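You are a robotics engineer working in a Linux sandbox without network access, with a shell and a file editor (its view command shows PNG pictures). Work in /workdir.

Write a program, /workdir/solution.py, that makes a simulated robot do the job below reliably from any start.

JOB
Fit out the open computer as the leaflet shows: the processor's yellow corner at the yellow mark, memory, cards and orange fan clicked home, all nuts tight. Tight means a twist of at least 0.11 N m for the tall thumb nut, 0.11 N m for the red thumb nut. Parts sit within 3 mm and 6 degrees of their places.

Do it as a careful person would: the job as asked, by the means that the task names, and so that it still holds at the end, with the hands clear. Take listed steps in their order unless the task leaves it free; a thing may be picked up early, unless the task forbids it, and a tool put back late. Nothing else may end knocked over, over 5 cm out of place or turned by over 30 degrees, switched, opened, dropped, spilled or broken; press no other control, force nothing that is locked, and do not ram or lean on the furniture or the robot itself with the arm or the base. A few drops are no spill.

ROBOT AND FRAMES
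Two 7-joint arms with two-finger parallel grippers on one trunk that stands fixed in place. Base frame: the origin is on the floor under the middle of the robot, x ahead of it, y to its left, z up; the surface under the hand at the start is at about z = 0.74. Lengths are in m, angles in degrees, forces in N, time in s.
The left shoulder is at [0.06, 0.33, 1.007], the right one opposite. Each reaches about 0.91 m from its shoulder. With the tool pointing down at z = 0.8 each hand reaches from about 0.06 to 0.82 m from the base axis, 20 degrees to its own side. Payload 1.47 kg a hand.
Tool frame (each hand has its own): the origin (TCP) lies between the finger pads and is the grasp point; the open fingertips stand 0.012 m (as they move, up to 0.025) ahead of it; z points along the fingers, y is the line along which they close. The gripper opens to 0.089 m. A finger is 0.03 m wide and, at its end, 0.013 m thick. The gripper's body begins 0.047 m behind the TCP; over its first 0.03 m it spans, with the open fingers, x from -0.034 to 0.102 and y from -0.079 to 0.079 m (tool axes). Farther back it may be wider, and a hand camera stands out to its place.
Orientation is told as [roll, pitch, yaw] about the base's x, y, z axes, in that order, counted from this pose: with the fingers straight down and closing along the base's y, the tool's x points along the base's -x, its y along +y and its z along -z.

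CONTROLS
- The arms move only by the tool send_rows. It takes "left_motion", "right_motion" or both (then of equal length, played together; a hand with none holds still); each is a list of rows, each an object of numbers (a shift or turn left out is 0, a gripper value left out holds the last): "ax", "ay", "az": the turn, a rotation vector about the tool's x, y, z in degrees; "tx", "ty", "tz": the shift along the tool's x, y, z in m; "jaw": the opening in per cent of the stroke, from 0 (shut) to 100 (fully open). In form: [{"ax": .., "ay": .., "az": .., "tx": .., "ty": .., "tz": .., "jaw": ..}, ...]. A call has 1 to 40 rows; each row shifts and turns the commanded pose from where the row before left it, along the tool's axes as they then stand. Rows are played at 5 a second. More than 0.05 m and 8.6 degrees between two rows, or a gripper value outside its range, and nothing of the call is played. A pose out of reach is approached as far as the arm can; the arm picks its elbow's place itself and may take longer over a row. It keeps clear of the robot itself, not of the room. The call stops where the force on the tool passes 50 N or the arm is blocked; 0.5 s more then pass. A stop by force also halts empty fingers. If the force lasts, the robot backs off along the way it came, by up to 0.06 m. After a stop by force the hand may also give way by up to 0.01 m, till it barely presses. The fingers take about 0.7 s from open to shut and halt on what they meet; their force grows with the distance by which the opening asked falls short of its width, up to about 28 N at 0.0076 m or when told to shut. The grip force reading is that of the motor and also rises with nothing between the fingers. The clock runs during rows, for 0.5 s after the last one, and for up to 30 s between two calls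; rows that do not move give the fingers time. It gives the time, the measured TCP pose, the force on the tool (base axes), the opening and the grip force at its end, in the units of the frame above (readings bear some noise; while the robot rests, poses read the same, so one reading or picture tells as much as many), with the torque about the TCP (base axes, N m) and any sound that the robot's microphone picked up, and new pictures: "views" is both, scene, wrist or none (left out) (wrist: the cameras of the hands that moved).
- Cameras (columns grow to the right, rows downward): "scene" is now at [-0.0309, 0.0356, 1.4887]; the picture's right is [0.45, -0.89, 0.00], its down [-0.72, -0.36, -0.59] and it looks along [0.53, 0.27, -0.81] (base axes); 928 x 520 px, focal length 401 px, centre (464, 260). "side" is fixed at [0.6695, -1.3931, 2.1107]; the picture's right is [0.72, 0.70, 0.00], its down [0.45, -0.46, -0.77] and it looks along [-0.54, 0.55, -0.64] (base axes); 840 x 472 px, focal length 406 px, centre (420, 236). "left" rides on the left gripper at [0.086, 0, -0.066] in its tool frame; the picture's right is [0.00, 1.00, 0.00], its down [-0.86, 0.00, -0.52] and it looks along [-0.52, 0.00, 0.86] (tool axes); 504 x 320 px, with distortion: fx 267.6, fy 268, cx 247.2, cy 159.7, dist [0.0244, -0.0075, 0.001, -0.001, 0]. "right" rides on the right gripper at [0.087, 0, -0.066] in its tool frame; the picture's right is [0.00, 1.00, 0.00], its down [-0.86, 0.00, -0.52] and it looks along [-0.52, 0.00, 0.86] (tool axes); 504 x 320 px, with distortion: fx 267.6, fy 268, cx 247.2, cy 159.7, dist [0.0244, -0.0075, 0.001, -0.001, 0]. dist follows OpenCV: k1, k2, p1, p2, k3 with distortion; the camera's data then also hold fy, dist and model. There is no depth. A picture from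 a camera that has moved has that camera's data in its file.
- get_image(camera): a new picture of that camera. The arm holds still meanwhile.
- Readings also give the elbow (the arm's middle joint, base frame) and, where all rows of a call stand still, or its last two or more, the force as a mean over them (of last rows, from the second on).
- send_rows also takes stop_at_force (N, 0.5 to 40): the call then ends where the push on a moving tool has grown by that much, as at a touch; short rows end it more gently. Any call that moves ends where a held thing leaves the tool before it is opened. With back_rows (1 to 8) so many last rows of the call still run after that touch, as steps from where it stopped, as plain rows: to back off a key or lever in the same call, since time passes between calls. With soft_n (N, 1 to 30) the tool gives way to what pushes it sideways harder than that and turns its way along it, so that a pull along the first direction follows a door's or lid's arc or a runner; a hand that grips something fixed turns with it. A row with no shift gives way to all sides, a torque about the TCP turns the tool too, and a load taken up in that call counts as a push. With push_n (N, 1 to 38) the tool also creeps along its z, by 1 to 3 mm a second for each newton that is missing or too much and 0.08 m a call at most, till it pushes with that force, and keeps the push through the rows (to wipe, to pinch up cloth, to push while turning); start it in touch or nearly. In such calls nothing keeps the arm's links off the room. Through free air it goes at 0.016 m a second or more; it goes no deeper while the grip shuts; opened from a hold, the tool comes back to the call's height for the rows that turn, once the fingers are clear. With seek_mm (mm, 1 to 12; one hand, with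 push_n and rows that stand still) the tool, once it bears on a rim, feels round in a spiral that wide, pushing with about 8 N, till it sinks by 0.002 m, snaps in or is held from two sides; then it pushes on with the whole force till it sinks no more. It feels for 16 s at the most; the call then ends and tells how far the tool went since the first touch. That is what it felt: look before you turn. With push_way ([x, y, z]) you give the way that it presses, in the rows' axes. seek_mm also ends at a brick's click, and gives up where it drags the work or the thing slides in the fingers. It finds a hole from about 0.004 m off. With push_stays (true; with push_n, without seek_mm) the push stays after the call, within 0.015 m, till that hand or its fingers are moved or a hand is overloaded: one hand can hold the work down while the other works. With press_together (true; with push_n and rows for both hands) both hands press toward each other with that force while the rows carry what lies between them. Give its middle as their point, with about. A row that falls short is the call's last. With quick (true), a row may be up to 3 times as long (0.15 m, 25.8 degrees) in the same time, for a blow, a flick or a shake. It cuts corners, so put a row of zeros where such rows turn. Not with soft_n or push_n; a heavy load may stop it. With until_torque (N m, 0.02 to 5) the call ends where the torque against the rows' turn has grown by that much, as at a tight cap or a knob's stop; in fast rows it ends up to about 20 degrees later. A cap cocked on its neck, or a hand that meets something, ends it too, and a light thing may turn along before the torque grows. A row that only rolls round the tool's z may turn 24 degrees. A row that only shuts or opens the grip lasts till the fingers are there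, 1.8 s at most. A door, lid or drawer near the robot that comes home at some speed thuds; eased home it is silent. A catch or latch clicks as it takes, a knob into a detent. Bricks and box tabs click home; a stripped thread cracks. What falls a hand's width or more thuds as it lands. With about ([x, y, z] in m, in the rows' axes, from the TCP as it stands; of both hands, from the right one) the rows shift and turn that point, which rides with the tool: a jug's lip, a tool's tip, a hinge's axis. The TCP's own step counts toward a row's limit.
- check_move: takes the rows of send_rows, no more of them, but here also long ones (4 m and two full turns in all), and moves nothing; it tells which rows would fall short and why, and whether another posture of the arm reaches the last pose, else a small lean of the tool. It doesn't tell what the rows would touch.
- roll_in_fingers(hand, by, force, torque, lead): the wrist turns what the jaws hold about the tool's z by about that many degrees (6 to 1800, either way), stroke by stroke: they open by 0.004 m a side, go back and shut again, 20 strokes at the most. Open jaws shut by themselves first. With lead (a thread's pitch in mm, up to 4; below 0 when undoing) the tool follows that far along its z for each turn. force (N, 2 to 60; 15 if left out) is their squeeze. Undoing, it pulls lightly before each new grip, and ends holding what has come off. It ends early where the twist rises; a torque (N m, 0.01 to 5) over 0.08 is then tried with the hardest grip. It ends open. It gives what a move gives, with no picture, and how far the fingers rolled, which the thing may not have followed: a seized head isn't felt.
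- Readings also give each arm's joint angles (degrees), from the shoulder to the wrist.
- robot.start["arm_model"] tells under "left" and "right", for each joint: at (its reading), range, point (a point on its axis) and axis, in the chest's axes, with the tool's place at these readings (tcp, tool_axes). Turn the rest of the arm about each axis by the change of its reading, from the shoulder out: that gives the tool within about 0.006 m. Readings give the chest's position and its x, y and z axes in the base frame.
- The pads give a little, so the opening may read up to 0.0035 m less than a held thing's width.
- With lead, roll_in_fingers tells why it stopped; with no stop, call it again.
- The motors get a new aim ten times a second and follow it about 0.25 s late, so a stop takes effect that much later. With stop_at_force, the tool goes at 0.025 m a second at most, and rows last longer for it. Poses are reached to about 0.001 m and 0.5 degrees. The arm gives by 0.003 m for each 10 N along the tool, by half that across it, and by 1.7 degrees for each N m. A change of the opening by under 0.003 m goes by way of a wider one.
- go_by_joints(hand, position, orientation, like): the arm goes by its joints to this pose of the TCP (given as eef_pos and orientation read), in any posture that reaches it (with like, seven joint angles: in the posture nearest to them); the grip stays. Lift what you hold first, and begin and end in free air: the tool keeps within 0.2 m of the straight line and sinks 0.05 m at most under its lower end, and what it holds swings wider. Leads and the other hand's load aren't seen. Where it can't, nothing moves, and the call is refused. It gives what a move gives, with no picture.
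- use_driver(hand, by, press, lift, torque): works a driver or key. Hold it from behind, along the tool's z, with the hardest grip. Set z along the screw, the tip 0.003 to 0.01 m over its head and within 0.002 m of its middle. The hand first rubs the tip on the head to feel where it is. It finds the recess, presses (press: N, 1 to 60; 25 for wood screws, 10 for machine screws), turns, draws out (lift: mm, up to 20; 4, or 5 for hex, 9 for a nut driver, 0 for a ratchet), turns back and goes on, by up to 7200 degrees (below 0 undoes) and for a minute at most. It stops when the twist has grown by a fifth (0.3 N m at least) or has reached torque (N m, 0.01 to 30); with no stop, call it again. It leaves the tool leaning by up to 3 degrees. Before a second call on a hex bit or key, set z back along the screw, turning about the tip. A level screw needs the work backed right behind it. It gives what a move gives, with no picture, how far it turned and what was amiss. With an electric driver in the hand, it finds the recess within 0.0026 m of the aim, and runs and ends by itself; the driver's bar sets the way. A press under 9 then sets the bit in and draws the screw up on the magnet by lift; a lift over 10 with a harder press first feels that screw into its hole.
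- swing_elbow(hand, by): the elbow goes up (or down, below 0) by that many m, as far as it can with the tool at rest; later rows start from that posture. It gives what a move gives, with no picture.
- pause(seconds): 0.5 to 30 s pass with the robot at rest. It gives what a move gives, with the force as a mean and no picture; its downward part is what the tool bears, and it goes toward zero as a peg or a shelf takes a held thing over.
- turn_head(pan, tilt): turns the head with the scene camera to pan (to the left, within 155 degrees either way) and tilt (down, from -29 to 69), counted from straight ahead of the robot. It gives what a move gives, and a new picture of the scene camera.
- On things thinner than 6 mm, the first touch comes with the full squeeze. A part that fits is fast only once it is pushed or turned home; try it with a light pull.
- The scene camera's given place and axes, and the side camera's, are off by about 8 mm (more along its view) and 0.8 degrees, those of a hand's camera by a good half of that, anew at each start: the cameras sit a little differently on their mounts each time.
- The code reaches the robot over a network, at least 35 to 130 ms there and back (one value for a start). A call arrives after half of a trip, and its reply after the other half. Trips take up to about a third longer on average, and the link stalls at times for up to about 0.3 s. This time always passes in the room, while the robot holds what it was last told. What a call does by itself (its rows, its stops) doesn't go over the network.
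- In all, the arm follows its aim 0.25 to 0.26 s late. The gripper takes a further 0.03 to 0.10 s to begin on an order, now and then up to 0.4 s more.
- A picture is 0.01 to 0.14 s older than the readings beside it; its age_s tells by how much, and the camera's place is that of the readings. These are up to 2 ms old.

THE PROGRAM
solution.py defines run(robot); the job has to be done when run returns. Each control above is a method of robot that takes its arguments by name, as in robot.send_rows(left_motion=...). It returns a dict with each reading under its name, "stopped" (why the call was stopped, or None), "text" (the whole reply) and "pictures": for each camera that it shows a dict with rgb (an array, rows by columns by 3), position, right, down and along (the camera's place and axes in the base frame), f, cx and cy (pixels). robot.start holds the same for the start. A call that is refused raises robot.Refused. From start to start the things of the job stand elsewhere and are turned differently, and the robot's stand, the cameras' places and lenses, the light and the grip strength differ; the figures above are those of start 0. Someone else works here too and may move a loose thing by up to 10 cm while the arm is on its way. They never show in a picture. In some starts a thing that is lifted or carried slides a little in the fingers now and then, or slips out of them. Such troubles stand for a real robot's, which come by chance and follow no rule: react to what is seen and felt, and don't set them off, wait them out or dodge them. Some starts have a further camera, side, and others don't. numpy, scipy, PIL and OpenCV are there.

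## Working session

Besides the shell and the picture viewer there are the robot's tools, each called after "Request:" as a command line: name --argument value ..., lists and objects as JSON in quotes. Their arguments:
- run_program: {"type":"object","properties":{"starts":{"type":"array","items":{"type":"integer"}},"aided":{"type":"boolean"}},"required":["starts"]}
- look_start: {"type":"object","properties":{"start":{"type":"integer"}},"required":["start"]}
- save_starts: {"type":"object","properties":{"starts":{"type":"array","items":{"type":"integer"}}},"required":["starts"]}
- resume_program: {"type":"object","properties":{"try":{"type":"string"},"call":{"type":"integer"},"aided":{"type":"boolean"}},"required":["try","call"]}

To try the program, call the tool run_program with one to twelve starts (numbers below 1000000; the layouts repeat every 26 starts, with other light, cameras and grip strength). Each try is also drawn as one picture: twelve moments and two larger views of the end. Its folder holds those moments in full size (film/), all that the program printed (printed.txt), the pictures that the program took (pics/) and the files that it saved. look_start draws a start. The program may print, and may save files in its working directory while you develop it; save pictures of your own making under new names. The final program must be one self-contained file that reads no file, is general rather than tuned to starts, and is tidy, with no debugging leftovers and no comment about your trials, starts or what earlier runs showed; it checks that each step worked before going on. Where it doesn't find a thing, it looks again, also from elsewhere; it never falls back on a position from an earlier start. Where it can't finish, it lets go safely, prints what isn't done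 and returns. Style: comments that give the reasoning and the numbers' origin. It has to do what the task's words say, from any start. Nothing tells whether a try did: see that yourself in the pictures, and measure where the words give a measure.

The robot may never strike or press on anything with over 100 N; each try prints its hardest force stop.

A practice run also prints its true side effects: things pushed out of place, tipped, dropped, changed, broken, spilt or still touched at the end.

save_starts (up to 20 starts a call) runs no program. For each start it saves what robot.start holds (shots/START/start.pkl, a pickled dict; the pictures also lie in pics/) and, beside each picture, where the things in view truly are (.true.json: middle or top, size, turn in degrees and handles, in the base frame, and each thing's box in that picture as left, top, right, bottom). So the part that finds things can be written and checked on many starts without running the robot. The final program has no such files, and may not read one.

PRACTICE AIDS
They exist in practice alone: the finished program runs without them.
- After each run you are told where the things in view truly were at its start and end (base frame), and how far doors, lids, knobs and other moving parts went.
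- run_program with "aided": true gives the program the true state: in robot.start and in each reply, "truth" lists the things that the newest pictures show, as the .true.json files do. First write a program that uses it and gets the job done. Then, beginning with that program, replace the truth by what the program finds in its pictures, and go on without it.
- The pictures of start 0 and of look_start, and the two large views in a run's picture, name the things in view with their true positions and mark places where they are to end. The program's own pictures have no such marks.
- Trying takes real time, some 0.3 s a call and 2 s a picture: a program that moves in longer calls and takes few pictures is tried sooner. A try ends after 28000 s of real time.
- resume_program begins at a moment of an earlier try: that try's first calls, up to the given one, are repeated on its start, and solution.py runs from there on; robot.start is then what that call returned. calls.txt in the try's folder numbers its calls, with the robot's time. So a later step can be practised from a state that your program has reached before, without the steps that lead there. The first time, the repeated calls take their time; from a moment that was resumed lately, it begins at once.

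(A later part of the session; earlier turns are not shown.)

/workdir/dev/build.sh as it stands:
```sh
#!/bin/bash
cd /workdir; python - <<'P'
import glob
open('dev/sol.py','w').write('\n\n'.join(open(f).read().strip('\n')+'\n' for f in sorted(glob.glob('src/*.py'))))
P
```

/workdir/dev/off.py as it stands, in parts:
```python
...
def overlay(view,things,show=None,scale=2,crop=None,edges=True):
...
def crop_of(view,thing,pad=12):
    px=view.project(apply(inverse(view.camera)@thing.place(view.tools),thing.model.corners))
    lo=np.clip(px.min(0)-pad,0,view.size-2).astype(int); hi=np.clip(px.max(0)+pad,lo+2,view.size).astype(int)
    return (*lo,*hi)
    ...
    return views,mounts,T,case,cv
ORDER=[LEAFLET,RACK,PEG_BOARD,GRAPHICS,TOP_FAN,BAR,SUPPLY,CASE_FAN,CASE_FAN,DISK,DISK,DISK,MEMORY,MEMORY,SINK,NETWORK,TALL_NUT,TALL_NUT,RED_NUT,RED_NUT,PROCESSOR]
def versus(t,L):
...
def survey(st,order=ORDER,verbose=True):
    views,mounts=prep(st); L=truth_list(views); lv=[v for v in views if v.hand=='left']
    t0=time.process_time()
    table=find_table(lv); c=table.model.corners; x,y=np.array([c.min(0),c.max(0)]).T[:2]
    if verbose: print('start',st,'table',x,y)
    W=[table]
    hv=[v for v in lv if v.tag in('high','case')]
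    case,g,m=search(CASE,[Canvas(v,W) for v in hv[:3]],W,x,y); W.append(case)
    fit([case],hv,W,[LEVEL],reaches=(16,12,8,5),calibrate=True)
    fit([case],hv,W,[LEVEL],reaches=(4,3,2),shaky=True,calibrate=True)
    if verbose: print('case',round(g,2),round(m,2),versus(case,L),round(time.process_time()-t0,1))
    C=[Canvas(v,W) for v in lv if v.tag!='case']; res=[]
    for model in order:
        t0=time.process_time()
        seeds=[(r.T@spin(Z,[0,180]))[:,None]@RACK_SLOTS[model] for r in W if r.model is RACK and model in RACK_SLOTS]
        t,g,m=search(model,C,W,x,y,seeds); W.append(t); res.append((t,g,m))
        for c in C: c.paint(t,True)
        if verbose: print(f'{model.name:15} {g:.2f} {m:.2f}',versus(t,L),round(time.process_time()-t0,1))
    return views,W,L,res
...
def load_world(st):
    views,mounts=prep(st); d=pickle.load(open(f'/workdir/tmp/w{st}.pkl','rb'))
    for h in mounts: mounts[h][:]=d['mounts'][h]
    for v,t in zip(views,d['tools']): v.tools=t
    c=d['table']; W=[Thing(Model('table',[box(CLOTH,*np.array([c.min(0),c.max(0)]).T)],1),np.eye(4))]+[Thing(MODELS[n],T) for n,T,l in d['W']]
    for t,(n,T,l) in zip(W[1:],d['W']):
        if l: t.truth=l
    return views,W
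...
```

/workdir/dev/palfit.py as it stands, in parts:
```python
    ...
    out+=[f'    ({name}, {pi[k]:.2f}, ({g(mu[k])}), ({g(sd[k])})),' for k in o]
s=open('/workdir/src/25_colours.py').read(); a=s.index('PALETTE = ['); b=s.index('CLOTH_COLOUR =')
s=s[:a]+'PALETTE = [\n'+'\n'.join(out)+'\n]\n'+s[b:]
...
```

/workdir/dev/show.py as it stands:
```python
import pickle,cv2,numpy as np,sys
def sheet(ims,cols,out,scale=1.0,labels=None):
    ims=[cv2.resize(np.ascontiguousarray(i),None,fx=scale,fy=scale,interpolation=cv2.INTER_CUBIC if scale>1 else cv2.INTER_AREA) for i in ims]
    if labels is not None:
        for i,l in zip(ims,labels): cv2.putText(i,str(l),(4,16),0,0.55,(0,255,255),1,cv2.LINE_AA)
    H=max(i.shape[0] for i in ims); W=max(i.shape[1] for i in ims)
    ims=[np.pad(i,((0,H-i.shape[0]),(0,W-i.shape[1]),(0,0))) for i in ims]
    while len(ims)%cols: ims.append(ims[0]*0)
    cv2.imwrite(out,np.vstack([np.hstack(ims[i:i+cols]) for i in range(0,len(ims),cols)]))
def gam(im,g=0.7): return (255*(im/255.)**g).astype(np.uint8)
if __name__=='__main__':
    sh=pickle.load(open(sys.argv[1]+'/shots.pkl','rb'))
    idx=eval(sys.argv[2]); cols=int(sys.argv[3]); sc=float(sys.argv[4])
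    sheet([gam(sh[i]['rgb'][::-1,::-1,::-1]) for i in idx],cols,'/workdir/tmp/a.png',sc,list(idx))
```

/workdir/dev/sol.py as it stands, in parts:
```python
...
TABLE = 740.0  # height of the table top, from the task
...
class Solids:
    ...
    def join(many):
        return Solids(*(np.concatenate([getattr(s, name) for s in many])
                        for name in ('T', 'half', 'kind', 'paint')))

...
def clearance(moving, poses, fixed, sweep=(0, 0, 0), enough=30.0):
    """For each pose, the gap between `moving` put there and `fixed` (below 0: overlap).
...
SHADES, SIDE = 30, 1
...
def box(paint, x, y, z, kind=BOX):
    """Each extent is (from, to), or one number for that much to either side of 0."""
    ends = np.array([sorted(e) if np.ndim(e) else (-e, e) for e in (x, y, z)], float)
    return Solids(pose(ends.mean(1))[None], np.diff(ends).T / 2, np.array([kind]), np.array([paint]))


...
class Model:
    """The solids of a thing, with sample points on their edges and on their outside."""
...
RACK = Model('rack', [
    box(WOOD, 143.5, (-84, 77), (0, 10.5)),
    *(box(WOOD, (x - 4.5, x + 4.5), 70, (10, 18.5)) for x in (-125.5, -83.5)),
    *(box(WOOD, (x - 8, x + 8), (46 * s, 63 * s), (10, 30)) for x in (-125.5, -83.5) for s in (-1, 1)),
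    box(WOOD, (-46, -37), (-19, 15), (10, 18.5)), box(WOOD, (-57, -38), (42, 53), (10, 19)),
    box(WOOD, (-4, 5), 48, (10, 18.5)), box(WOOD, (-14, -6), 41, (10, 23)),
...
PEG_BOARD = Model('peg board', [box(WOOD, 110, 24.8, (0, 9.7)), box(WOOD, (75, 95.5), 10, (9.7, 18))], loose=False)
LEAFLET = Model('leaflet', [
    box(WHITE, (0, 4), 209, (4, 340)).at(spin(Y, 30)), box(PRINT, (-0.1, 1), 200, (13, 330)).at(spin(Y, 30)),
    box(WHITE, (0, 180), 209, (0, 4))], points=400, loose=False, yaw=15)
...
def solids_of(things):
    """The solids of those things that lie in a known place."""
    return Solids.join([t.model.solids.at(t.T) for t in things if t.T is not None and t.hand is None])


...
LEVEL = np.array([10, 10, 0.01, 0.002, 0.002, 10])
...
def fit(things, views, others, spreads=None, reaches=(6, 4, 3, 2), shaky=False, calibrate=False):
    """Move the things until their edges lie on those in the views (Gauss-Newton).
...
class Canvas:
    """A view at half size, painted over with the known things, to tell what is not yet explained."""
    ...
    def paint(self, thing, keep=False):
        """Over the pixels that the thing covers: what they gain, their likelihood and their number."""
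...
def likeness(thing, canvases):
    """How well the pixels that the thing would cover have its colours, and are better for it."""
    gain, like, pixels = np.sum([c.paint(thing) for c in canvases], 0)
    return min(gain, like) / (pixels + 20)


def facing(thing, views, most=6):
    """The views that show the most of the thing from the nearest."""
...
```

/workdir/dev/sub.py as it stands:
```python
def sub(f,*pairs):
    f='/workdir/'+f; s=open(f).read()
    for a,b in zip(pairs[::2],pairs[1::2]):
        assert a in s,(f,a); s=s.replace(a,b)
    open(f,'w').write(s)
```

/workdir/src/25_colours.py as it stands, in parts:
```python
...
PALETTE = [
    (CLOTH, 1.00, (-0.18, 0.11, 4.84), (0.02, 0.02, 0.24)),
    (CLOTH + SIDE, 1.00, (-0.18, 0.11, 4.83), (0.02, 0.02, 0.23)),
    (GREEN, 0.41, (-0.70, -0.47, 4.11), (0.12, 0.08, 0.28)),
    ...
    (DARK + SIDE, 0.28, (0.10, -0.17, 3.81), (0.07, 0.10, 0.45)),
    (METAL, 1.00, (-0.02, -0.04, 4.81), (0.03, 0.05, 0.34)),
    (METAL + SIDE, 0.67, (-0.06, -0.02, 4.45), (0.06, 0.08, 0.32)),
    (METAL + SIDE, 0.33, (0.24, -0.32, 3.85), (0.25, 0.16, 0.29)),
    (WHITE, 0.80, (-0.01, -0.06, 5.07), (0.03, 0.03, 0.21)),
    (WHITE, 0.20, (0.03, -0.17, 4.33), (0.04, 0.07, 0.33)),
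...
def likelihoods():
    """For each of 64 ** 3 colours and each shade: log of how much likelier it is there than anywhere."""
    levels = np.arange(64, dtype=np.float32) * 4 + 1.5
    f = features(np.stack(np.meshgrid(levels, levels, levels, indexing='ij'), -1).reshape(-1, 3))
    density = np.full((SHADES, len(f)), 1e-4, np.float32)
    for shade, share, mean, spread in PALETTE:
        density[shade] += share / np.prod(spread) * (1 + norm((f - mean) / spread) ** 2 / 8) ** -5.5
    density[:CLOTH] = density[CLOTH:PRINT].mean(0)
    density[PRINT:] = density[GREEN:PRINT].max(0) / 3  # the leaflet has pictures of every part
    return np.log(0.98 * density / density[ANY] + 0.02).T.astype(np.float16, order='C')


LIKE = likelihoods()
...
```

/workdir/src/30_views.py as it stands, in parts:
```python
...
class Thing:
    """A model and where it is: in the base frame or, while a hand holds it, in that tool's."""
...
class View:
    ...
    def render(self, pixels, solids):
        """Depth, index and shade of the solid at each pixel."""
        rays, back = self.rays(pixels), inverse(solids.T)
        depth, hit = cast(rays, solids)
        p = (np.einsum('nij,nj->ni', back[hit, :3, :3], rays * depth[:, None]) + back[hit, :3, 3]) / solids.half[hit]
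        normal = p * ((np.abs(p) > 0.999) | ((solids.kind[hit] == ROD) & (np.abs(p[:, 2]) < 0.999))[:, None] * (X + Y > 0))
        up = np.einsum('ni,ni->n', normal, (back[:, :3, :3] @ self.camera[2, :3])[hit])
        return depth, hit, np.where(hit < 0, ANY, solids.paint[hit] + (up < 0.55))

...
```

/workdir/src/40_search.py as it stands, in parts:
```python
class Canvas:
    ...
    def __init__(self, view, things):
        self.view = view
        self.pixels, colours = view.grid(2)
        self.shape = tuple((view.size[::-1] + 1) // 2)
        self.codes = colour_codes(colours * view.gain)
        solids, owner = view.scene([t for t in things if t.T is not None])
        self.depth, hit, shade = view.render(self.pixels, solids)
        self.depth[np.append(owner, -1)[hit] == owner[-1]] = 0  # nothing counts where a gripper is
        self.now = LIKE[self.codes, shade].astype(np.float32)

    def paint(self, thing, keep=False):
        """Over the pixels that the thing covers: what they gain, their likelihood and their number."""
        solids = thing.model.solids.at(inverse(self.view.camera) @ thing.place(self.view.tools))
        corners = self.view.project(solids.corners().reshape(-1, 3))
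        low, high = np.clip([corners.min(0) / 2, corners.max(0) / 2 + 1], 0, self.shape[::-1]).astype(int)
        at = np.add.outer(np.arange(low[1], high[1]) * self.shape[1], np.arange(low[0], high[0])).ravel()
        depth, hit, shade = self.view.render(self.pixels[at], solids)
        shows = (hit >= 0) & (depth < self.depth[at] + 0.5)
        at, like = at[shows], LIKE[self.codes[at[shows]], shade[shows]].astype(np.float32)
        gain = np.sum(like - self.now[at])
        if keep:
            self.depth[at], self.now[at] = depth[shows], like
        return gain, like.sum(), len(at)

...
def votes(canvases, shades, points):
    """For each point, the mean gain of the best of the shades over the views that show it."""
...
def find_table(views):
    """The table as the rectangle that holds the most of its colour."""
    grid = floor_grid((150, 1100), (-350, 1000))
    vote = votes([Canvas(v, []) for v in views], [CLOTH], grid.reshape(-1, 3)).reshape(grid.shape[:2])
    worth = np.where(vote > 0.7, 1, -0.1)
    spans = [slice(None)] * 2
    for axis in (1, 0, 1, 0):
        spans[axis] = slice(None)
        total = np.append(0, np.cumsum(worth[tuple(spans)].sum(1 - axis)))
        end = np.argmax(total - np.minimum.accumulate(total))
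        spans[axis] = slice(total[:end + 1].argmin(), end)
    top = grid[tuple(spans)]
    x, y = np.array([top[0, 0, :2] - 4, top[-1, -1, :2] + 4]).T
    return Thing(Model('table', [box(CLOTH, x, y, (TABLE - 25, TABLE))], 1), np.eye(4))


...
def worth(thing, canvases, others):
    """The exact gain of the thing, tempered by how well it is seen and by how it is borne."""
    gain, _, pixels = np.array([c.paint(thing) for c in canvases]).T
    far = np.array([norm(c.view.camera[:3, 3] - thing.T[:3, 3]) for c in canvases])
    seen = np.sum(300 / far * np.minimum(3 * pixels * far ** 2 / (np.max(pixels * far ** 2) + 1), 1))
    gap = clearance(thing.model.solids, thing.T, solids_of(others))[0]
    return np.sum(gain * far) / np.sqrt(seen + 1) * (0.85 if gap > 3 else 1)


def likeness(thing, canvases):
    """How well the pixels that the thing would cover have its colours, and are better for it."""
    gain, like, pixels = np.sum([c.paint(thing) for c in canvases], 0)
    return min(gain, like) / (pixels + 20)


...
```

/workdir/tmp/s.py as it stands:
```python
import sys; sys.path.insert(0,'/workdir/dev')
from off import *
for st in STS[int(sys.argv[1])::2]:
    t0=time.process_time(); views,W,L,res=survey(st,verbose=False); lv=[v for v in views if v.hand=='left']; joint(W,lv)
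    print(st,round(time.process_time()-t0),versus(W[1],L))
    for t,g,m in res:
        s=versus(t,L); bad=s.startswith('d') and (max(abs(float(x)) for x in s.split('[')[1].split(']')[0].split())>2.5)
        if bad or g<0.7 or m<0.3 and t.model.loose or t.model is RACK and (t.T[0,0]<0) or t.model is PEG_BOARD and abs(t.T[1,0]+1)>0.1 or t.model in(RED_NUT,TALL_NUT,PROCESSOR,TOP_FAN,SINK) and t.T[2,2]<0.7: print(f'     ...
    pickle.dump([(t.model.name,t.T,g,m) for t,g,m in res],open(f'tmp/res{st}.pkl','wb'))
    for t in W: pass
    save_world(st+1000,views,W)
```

```bash
cd /workdir && python - <<'P'
import sys; sys.path.insert(0,'dev')
from sub import sub
sub('src/25_colours.py',
"    (CLOTH, 1.00, (-0.18, 0.11, 4.84), (0.02, 0.02, 0.24)),\n","    (CLOTH, 0.90, (-0.18, 0.11, 4.84), (0.02, 0.02, 0.24)),\n    (CLOTH, 0.10, (-0.18, 0.05, 4.00), (0.04, 0.05, 0.45)),\n",
"    (METAL, 1.00, (-0.02, -0.04, 4.81), (0.03, 0.05, 0.34)),\n","    (METAL, 0.72, (-0.02, -0.05, 4.85), (0.03, 0.04, 0.32)),\n    (METAL, 0.28, (0.05, -0.19, 3.75), (0.05, 0.08, 0.45)),\n",
"    (METAL + SIDE, 0.67, (-0.06, -0.02, 4.45), (0.06, 0.08, 0.32)),\n    (METAL + SIDE, 0.33, (0.24, -0.32, 3.85), (0.25, 0.16, 0.29)),\n",
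"    (METAL + SIDE, 0.45, (-0.06, -0.02, 4.45), (0.06, 0.08, 0.32)),\n    (METAL + SIDE, 0.30, (-0.03, -0.19, 4.05), (0.08, 0.10, 0.35)),\n    (METAL + SIDE, 0.25, (0.24, -0.32, 3.85), (0.25, 0.16, 0.29)),\n")
sub('src/40_search.py',"    return np.sum(gain * far) / np.sqrt(seen + 1) * (0.85 if gap > 3 else 1)",
"    return np.sum(gain * far) / np.sqrt(seen + 1) * np.interp(gap, (-15, -5, 3, 8), (0.3, 1, 1, 0.8))")
sub('dev/off.py',"res.append((t,g,m))","res.append((t,g,m,clearance(model.solids,t.T,solids_of(W[:-1]))[0]))")
sub('tmp/s.py',"for t,g,m in res:","for t,g,m,gap in res:","{m:.2f}',s)","{m:.2f} gap {gap:.0f}',s)","(t.model.name,t.T,g,m) for t,g,m in res","(t.model.name,t.T,g,m) for t,g,m,_ in res","bad or g<0.7 or","bad or g<0.7 and t.model is not RACK or",">2.5)",">4)")
P
(python tmp/s.py 0 > tmp/o0 2>&1 &); python tmp/s.py 1 > tmp/o1 2>&1; sleep 15; cat tmp/o0 tmp/o1
```

```text
0 39 d [  0.08  -0.82 -46.99] yaw -88/-88 tilt 0/0
    disk drive 1.2 0.04 gap -8 d [-119.27  255.81  -23.75] yaw 10/-90 tilt 55/0
    processor 0.4 0.28 gap -7 d [-0.39 -1.45 -0.26] yaw 40/142 tilt 53/39
2 40 d [  0.48  -0.6  -47.  ] yaw -90/-90 tilt 0/0
    orange fan 0.5 0.45 gap -1 d [ 0.   -0.34  0.1 ] yaw 133/-137 tilt 1/0
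    case fan 0.1 0.16 gap -5 d [107.37  38.19 -17.83] yaw -37/-6 tilt 81/0
    case fan -0.7 0.12 gap -9 d [254.92 544.91  16.42] yaw 12/24 tilt 83/0
    disk drive 0.7 0.01 gap 30 d [-152.68  227.9    24.37] yaw -135/-85 tilt 120/0
    heat sink -0.5 0.33 gap -5 d [-185.36   -5.95    7.35] yaw -65/-4 tilt 93/0
    network card -1.0 0.18 gap 0 d [ -64.78 -577.16   -2.69] yaw 110/-85 tilt 100/0
    red thumb nut 1.8 0.47 gap -2 at [772.44  -9.81 761.21] yaw 77.6 tilt 105
    red thumb nut 1.8 0.50 gap -4 at [876.82 131.34 749.18] yaw 175.2 tilt 104
5 43 d [ -0.16   0.2  -47.  ] yaw -90/-90 tilt 0/0
    orange fan 0.8 0.28 gap -5 d [-84.41  88.64  10.54] yaw 1/120 tilt 155/0
    disk drive 1.5 0.07 gap 0 d [ 242.4  -416.28  -16.01] yaw -70/-89 tilt 46/0
    heat sink 0.1 0.09 gap -5 d [ 74.58 -86.76  23.07] yaw 53/0 tilt 120/0
10 42 d [ -0.21  -0.4  -47.  ] yaw -90/-90 tilt 0/0
    disk drive 1.4 0.03 gap 18 d [ 236.86 -371.84   12.67] yaw 92/-91 tilt 59/0
    disk drive -0.5 0.13 gap 1 d [ 141.23 -554.35   -9.57] yaw -174/-91 tilt 14/0
    heat sink -0.8 0.14 gap -8 d [-199.84  555.34   37.57] yaw 110/2 tilt 111/0
    red thumb nut 1.7 0.85 gap -1 d [ 65.59 -97.25   9.88] yaw -55/143 tilt 6/0
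    processor 0.4 0.72 gap -5 d [-1.3  -1.67 -0.42] yaw -179/-180 tilt 9/20
15 43 d [  0.59  -0.33 -47.  ] yaw -87/-87 tilt 0/0
    orange fan 0.3 0.49 gap -0 d [ 0.04 -1.    0.5 ] yaw -171/-171 tilt 0/0
    disk drive 0.1 0.25 gap 2 d [-9.38  0.34  0.69] yaw -89/-89 tilt 16/0
    disk drive -0.2 0.13 gap -5 d [   8.9  -548.64   -5.14] yaw -44/-89 tilt 91/0
18 50 d [ -0.11   0.38 -47.  ] yaw 90/90 tilt 0/0
    case fan 0.3 0.33 gap -0 d [151.4  -33.01 -15.18] yaw -176/89 tilt 84/0
    disk drive 0.8 0.44 gap -7 d [-0.16 -0.79  7.89] yaw -94/-94 tilt 5/0
    heat sink -0.0 0.12 gap -1 d [-162.83   37.49   13.25] yaw -8/17 tilt 66/0
1 42 d [  0.4   -0.51 -47.  ] yaw -91/-92 tilt 0/0
    case fan 0.2 0.16 gap -4 d [143.39 -14.97 -20.42] yaw -87/-72 tilt 93/0
    memory stick 1.4 0.51 gap -10 d [ 1.05 -6.88  0.52] yaw 180/-1 tilt 1/0
    heat sink 1.6 0.00 gap 20 d [-146.62  749.24   40.29] yaw -143/12 tilt 56/0
4 39 d [ -0.29  -0.79 -47.  ] yaw -95/-95 tilt 0/0
    case fan 0.1 0.21 gap -5 d [181.68   0.65 -21.86] yaw 34/-81 tilt 90/0
    disk drive -0.1 0.16 gap -9 d [-241.08 -586.81  -17.03] yaw -4/-95 tilt 167/0
    heat sink 1.2 0.05 gap 6 d [-260.17  666.19   21.44] yaw -78/-9 tilt 65/0
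    red thumb nut 1.6 0.76 gap -4 d [ -42.64 -148.08   -3.1 ] yaw -99/-143 tilt 84/0
    processor -0.6 0.29 gap 1 d [-22.24 672.87  35.15] yaw -90/-171 tilt 76/39
7 42 d [  0.83   0.19 -47.  ] yaw -85/-86 tilt 0/0
    case fan 0.2 0.23 gap 2 d [151.66 -15.28 -12.43] yaw 68/44 tilt 89/0
    heat sink -0.6 0.23 gap 2 d [-161.4   -61.38   16.69] yaw -5/-6 tilt 96/0
    network card 0.6 0.41 gap 1 d [ 1.17 -0.88  0.38] yaw -89/-88 tilt 3/0
    tall thumb nut 2.0 0.92 gap -9 d [ 5.92 -0.14 -3.52] yaw -98/-168 tilt 3/0
12 40 d [  0.09  -0.47 -47.  ] yaw -95/-96 tilt 0/0
    case fan -0.5 0.13 gap -12 d [198.72 503.23   6.03] yaw 34/-85 tilt 73/0
    disk drive 1.0 0.46 gap -7 d [-1.54  1.76  4.57] yaw -94/-94 tilt 1/0
    disk drive 0.4 0.23 gap -2 d [ 156.75 -510.64  -26.38] yaw -7/-94 tilt 91/0
    heat sink -0.8 0.20 gap -1 d [-440.99    1.85   10.38] yaw 168/82 tilt 86/0
    red thumb nut 1.1 0.52 gap -7 d [ 6.45 -0.49 -1.94] yaw 62/-111 tilt 99/0
    processor 0.4 0.26 gap -0 d [ 22.74 708.67  18.06] yaw -8/180 tilt 66/0
17 42 d [  1.19  -0.11 -47.  ] yaw -91/-91 tilt 0/0
    peg board 2.2 0.66 gap -0 at [765.5   30.81 740.  ] yaw 90.4 tilt 0
    case fan 0.3 0.21 gap -1 d [126.37  31.34 -15.37] yaw -163/-91 tilt 83/0
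    case fan 0.7 0.18 gap 5 d [ 2.23 19.53  1.96] yaw 15/-91 tilt 85/0
    memory stick 0.0 0.00 gap 30 d [ 435.1  -530.23   62.16] yaw 64/1 tilt 39/0
    heat sink 1.4 0.14 gap 6 d [137.99 778.25   4.68] yaw 169/-16 tilt 38/0
    red thumb nut 1.2 0.52 gap -2 at [864.18 -28.47 752.81] yaw -115.6 tilt 98
21 48 d [  0.58  -0.5  -47.  ] yaw -90/-91 tilt 0/0
    disk drive -1.1 0.11 gap -2 d [-1.09  0.26  7.88] yaw -172/-89 tilt 73/0
    disk drive -0.4 0.13 gap -1 d [   2.13 -561.38  -13.48] yaw -86/-89 tilt 164/0
    heat sink -0.4 0.16 gap -31 d [ 46.64 554.87  37.52] yaw 41/95 tilt 13/0
    red thumb nut 1.8 0.54 gap -4 d [ 5.34 -0.68 -2.92] yaw -87/88 tilt 76/90
    red thumb nut 1.9 0.65 gap 0 d [ 4.12 -2.49  2.68] yaw -119/77 tilt 69/0
    processor 0.2 0.28 gap -8 d [-100.18  154.08   24.26] yaw -156/136 tilt 43/0
```

```bash
cd /workdir && cat > tmp/t4.py <<'P'
import sys; sys.path.insert(0,'/workdir/dev')
from off import *
ims=[]
for name in sys.argv[2:]:
  for st in map(int,sys.argv[1].split(',')):
    views,W=load_world(st); lv=[v for v in views if v.hand=='left' and v.tag!='case']
    t=[t for t in W if t.model is getattr(sol,name)][0]; C=[Canvas(v,[o for o in W if o is not t]) for v in lv]
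    print(name,st,'like',round(likeness(t,C),2),'met',fit([t],facing(t,lv),W,[LEVEL],(2,)),np.round([np.divide(*(np.array(c.paint(t))[[1,2]]+1e-3)) for c in C if c.paint(t)[2]>50],1))
    for v in facing(t,lv)[:4]:
        c=crop_of(v,t); im=overlay(v,W,scale=2,crop=c,edges=False); k=150/max(im.shape[:2]); im=cv2.resize(im,None,fx=k,fy=k,interpolation=cv2.INTER_CUBIC)
        p=np.zeros((150,150,3),np.uint8); p[:im.shape[0],:im.shape[1]]=im[:150,:150]; ims.append(p)
sheet(ims,12,'tmp/a.png',1)
P
python tmp/t4.py 1,7,18 SINK CASE_FAN DISK TOP_FAN PROCESSOR
```

```text
SINK 1 like 1.31 met [0.5] [1.3 1.  0.7 1.5 0.7 1.3 1.3 1.7]
SINK 7 like 1.5 met [0.75] [1.3 1.6 1.5 1.6 1.3 1.5 1.7 1.4]
SINK 18 like 1.35 met [0.85] [1.2 1.5 1.4 1.4 1.4 1.1 1.4]
CASE_FAN 1 like 0.81 met [0.32] [0.9 0.8 1.5 0.8 0.2]
CASE_FAN 7 like 1.55 met [0.63] [1.5 1.3 1.6 1.8 1.7 1.5]
CASE_FAN 18 like 1.79 met [0.64] [1.8 2.1 1.6 1.6]
DISK 1 like 0.98 met [0.47] [ 0.1 -0.6 -0.1  1.7  1.6  1.5  1.5]
DISK 7 like 1.31 met [0.61] [1.3 0.9 1.5 1.4 1.4 1.5 1.3]
DISK 18 like 1.23 met [0.78] [0.9 1.1 1.3 1.3 1.3 1.3]
TOP_FAN 1 like 1.57 met [0.51] [1.1 1.3 1.6 1.7 1.6 1.7]
TOP_FAN 7 like 1.69 met [0.67] [1.8 1.6 1.5 1.8 1.8 1.4]
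TOP_FAN 18 like 1.67 met [0.73] [1.8 1.3 1.5 2.  1.6 1.7 1.7]
PROCESSOR 1 like 0.89 met [0.53] [0.1 0.5 1.1 0.8 1.  1.3]
PROCESSOR 7 like 1.03 met [0.76] [1.  1.1 1.3]
PROCESSOR 18 like 1.24 met [0.84] [1.3 1.1 1.1 1.4]
```

View /workdir/tmp/a.png

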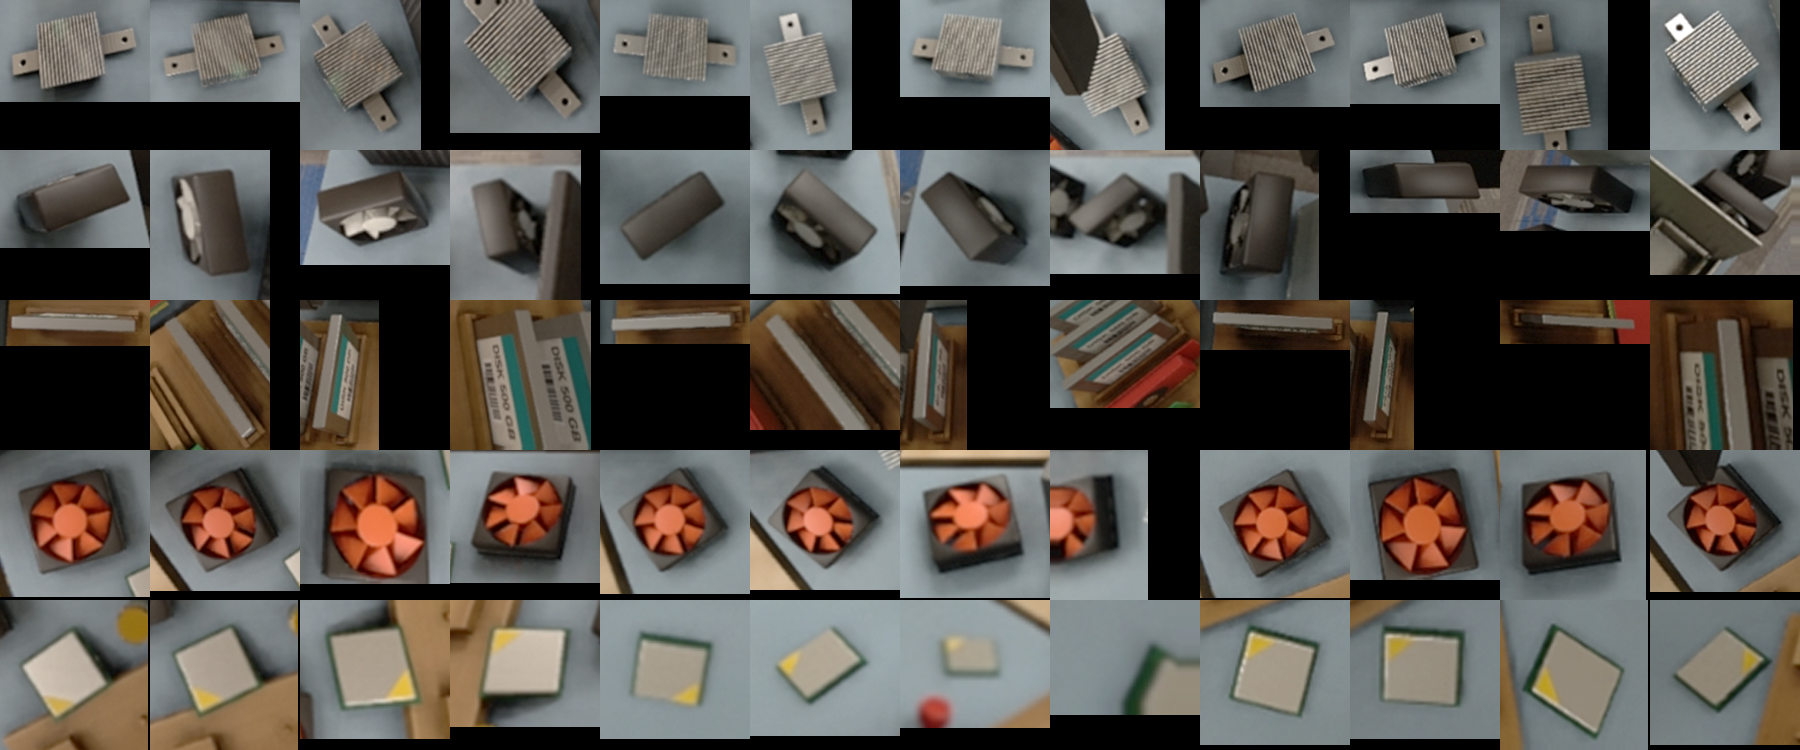

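```bash
cd /workdir && python - <<'P'
import sys; sys.path.insert(0,'dev')
from sub import sub
sub('src/25_colours.py',"max(0) / 3  # the leaflet has pictures of every part","max(0) / 1.5  # the leaflet and the room have every colour")
sub('src/30_views.py',"np.where(hit < 0, ANY,","np.where(hit < 0, ANY,")
sub('src/40_search.py',"self.now = LIKE[self.codes, shade].astype(np.float32)","self.now = np.maximum(LIKE[self.codes, np.where(hit < 0, PRINT, shade)], 0).astype(np.float32)",
"self.depth[at], self.now[at] = depth[shows], like","self.depth[at], self.now[at] = depth[shows], np.maximum(like, 0)",
"    vote = votes([Canvas(v, []) for v in views]","    blank = Thing(Model('blank', [box(ANY, (150, 1100), (-350, 1000), (0, TABLE))], 1), np.eye(4))\n    vote = votes([Canvas(v, [blank]) for v in views]",
"    gain, like, pixels = np.sum([c.paint(thing) for c in canvases], 0)\n    return min(gain, like) / (pixels + 20)","    gain, like, pixels = np.sum([c.paint(thing) for c in canvases], 0)\n    return gain / (pixels + 20)")
sub('dev/off.py',"ORDER=[LEAFLET,RACK,PEG_BOARD,","ORDER=[RACK,PEG_BOARD,LEAFLET,")
sub('tmp/s.py',"bad or g<0.7 and","bad or g<0.5 and","t.model is PEG_BOARD and abs(t.T[1,0]+1)>0.1","t.model is LEAFLET")
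P
grep -n "ahead = \|flat = corners" src/10_geometry.py
(python tmp/s.py 0 > tmp/o0 2>&1 &); python tmp/s.py 1 > tmp/o1 2>&1; sleep 15; cat tmp/o0 tmp/o1
```

```text
111:    ahead = corners[..., 2] > 1
112:    flat = corners[..., :2] / np.maximum(corners[..., 2:], 1)
Traceback (most recent call last):
  File "/workdir/tmp/s.py", line 2, in <module>
    from off import *
  File "/workdir/dev/off.py", line 7, in <module>
    np.set_printoptions(precision=2,suppress=True,linewidth=160)
    ^^
NameError: name 'np' is not defined
```

```bash
cd /workdir && cat > dev/build.sh <<'E'
#!/bin/bash
cd /workdir; python - <<'P'
import glob,os
t='dev/sol.%d'%os.getpid()
open(t,'w').write('\n\n'.join(open(f).read().strip('\n')+'\n' for f in sorted(glob.glob('src/*.py'))))
os.replace(t,'dev/sol.py')
P
E
sleep 200; cat tmp/o0; pgrep -f s.py; python tmp/s.py 1 > tmp/o1 2>&1; cat tmp/o1
```

```text
434
4243
1 42 d [  0.36  -0.48 -47.  ] yaw -91/-92 tilt 0/0
    leaflet 1.4 0.30 gap -0 at [729.36 438.83 740.  ] yaw 1.5 tilt 0
    case fan 0.4 0.09 gap -26 d [208.38  66.12  18.31] yaw -126/-72 tilt 36/0
    disk drive 0.3 0.00 gap -2 d [ 178.45 -257.47  -10.75] yaw 12/-91 tilt 42/0
    disk drive 0.6 0.06 gap -1 d [182.77 114.94   0.73] yaw -174/-91 tilt 18/0
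    memory stick 0.1 0.00 gap -27 d [ 55.53 -57.59 -43.99] yaw 66/-1 tilt 9/0
    memory stick 0.6 0.00 gap -30 d [ 54.84 -91.37 -47.94] yaw 27/-1 tilt 165/0
    red thumb nut 1.5 0.36 gap -4 at [737.    88.95 759.72] yaw -13.6 tilt 73
    processor 0.0 0.00 gap -7 d [-166.81  349.97   -5.38] yaw -25/95 tilt 173/16
4 38 d [ -0.3   -0.78 -47.  ] yaw -95/-95 tilt 0/0
    leaflet 1.4 0.22 gap -0 at [694.17 333.98 740.  ] yaw -0.5 tilt 0
    disk drive 0.7 0.03 gap 10 d [ 192.03 -372.94   15.31] yaw 36/-95 tilt 112/0
    memory stick 0.0 0.00 gap -13 d [ 449.22 -362.42   35.17] yaw -129/-5 tilt 149/0
    memory stick 0.0 0.00 gap -8 d [ 438.56 -378.12   68.2 ] yaw 33/-5 tilt 90/0
    heat sink 0.7 0.11 gap -20 d [351.11 187.66  18.72] yaw -135/-9 tilt 50/0
    network card 0.8 0.19 gap -33 d [  68.47 -551.95  -33.71] yaw -80/-95 tilt 66/0
    tall thumb nut 0.0 0.00 gap -26 d [-210.5   -84.75    2.55] yaw 90/85 tilt 0/0
    red thumb nut 2.0 0.36 gap -1 d [1.43 0.23 2.47] yaw -21/-143 tilt 101/0
    red thumb nut 1.8 0.73 gap -6 d [ -43.22 -147.68   -4.23] yaw 17/-143 tilt 58/0
    processor 0.0 0.00 gap -5 d [-93.29 494.03 -11.75] yaw 94/-171 tilt 0/39
7 40 d [  0.81   0.16 -47.  ] yaw -85/-86 tilt 0/0
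    leaflet 1.4 0.16 gap 0 at [734.88 347.04 740.  ] yaw -0.7 tilt 0
    disk drive 0.4 0.49 gap -11 d [0.18 0.81 1.4 ] yaw -88/-88 tilt 0/0
    memory stick 0.0 0.00 gap 30 d [451.53  93.12  68.39] yaw -33/2 tilt 90/0
    network card 0.0 0.00 gap -11 d [ 378.67 -360.53  -18.  ] yaw -34/-88 tilt 42/0
    tall thumb nut 0.7 0.92 gap -9 d [ 5.96 -0.15 -3.6 ] yaw -120/-168 tilt 3/0
    red thumb nut 1.9 0.47 gap -4 at [825.94  74.82 752.02] yaw -50.4 tilt 104
    red thumb nut 1.9 0.40 gap -5 at [771.41 -22.85 751.41] yaw -177.0 tilt 106
    processor 0.0 0.00 gap -4 d [-291.7   467.56    0.3 ] yaw 47/139 tilt 180/0
12 35 d [  0.    -0.42 -47.  ] yaw -95/-96 tilt 0/0
    leaflet 1.5 0.15 gap 0 at [747.78 386.34 740.  ] yaw -0.8 tilt 0
    disk drive 0.7 0.39 gap -7 d [ 4.03 -0.19 -4.69] yaw 84/-94 tilt 4/0
    disk drive 0.4 0.69 gap 11 d [145.45  33.46 -13.54] yaw 34/-94 tilt 104/0
    memory stick 0.0 0.00 gap -34 d [280.39 -74.23 -24.16] yaw 174/-4 tilt 98/0
    memory stick 0.1 0.00 gap -50 d [336.63  14.92 -26.01] yaw 3/-4 tilt 36/0
    heat sink 0.4 0.32 gap -4 d [ 8.14  1.63 10.22] yaw 166/82 tilt 138/0
    network card 0.0 0.00 gap -17 d [307.4   -4.8   11.03] yaw -134/-94 tilt 178/0
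    tall thumb nut 0.0 0.00 gap -20 d [-26.13  96.24 -35.44] yaw 32/26 tilt 81/0
    red thumb nut 1.5 0.44 gap 2 d [0.39 0.08 2.67] yaw 101/-47 tilt 80/0
    red thumb nut 0.9 0.46 gap -6 d [ 6.62 -2.54 -6.71] yaw 13/-111 tilt 2/0
    processor 0.0 0.00 gap -7 d [-168.33  505.11    0.07] yaw -63/180 tilt 172/0
17 38 d [  1.13  -0.06 -47.  ] yaw -91/-91 tilt 0/0
    leaflet 1.4 0.19 gap 0 at [797.53 385.19 740.  ] yaw -0.7 tilt 0
    disk drive -0.4 0.42 gap -31 d [ 98.55  21.84 -27.65] yaw -171/-89 tilt 160/0
    disk drive 0.5 0.60 gap -4 d [0.77 2.52 1.85] yaw 90/-89 tilt 4/0
    memory stick 0.0 0.00 gap 30 d [417.37 181.21  48.49] yaw 46/1 tilt 8/0
    memory stick 0.0 0.00 gap -29 d [ -34.37 -217.51  -51.54] yaw -60/1 tilt 166/0
    red thumb nut 1.6 0.58 gap -1 at [753.56  97.7  763.35] yaw -125.3 tilt 101
    red thumb nut 1.6 0.61 gap -3 at [867.43 -28.26 753.53] yaw 159.3 tilt 103
    processor 0.0 0.00 gap -4 d [-88.18 491.72  -5.7 ] yaw -82/160 tilt 180/14
21 39 d [  0.56  -0.53 -47.  ] yaw -90/-91 tilt 0/0
    leaflet 1.4 0.15 gap 0 at [687.41 339.84 740.  ] yaw -0.6 tilt 0
    disk drive 0.0 0.00 gap 7 d [ 211.78 -325.82    0.  ] yaw -152/-89 tilt 12/0
    red thumb nut 0.7 0.55 gap -5 d [ 7.66 -2.5  -3.81] yaw 68/88 tilt 55/90
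    processor 0.5 0.03 gap 5 d [-275.48  548.73   45.26] yaw -179/136 tilt 134/0
```

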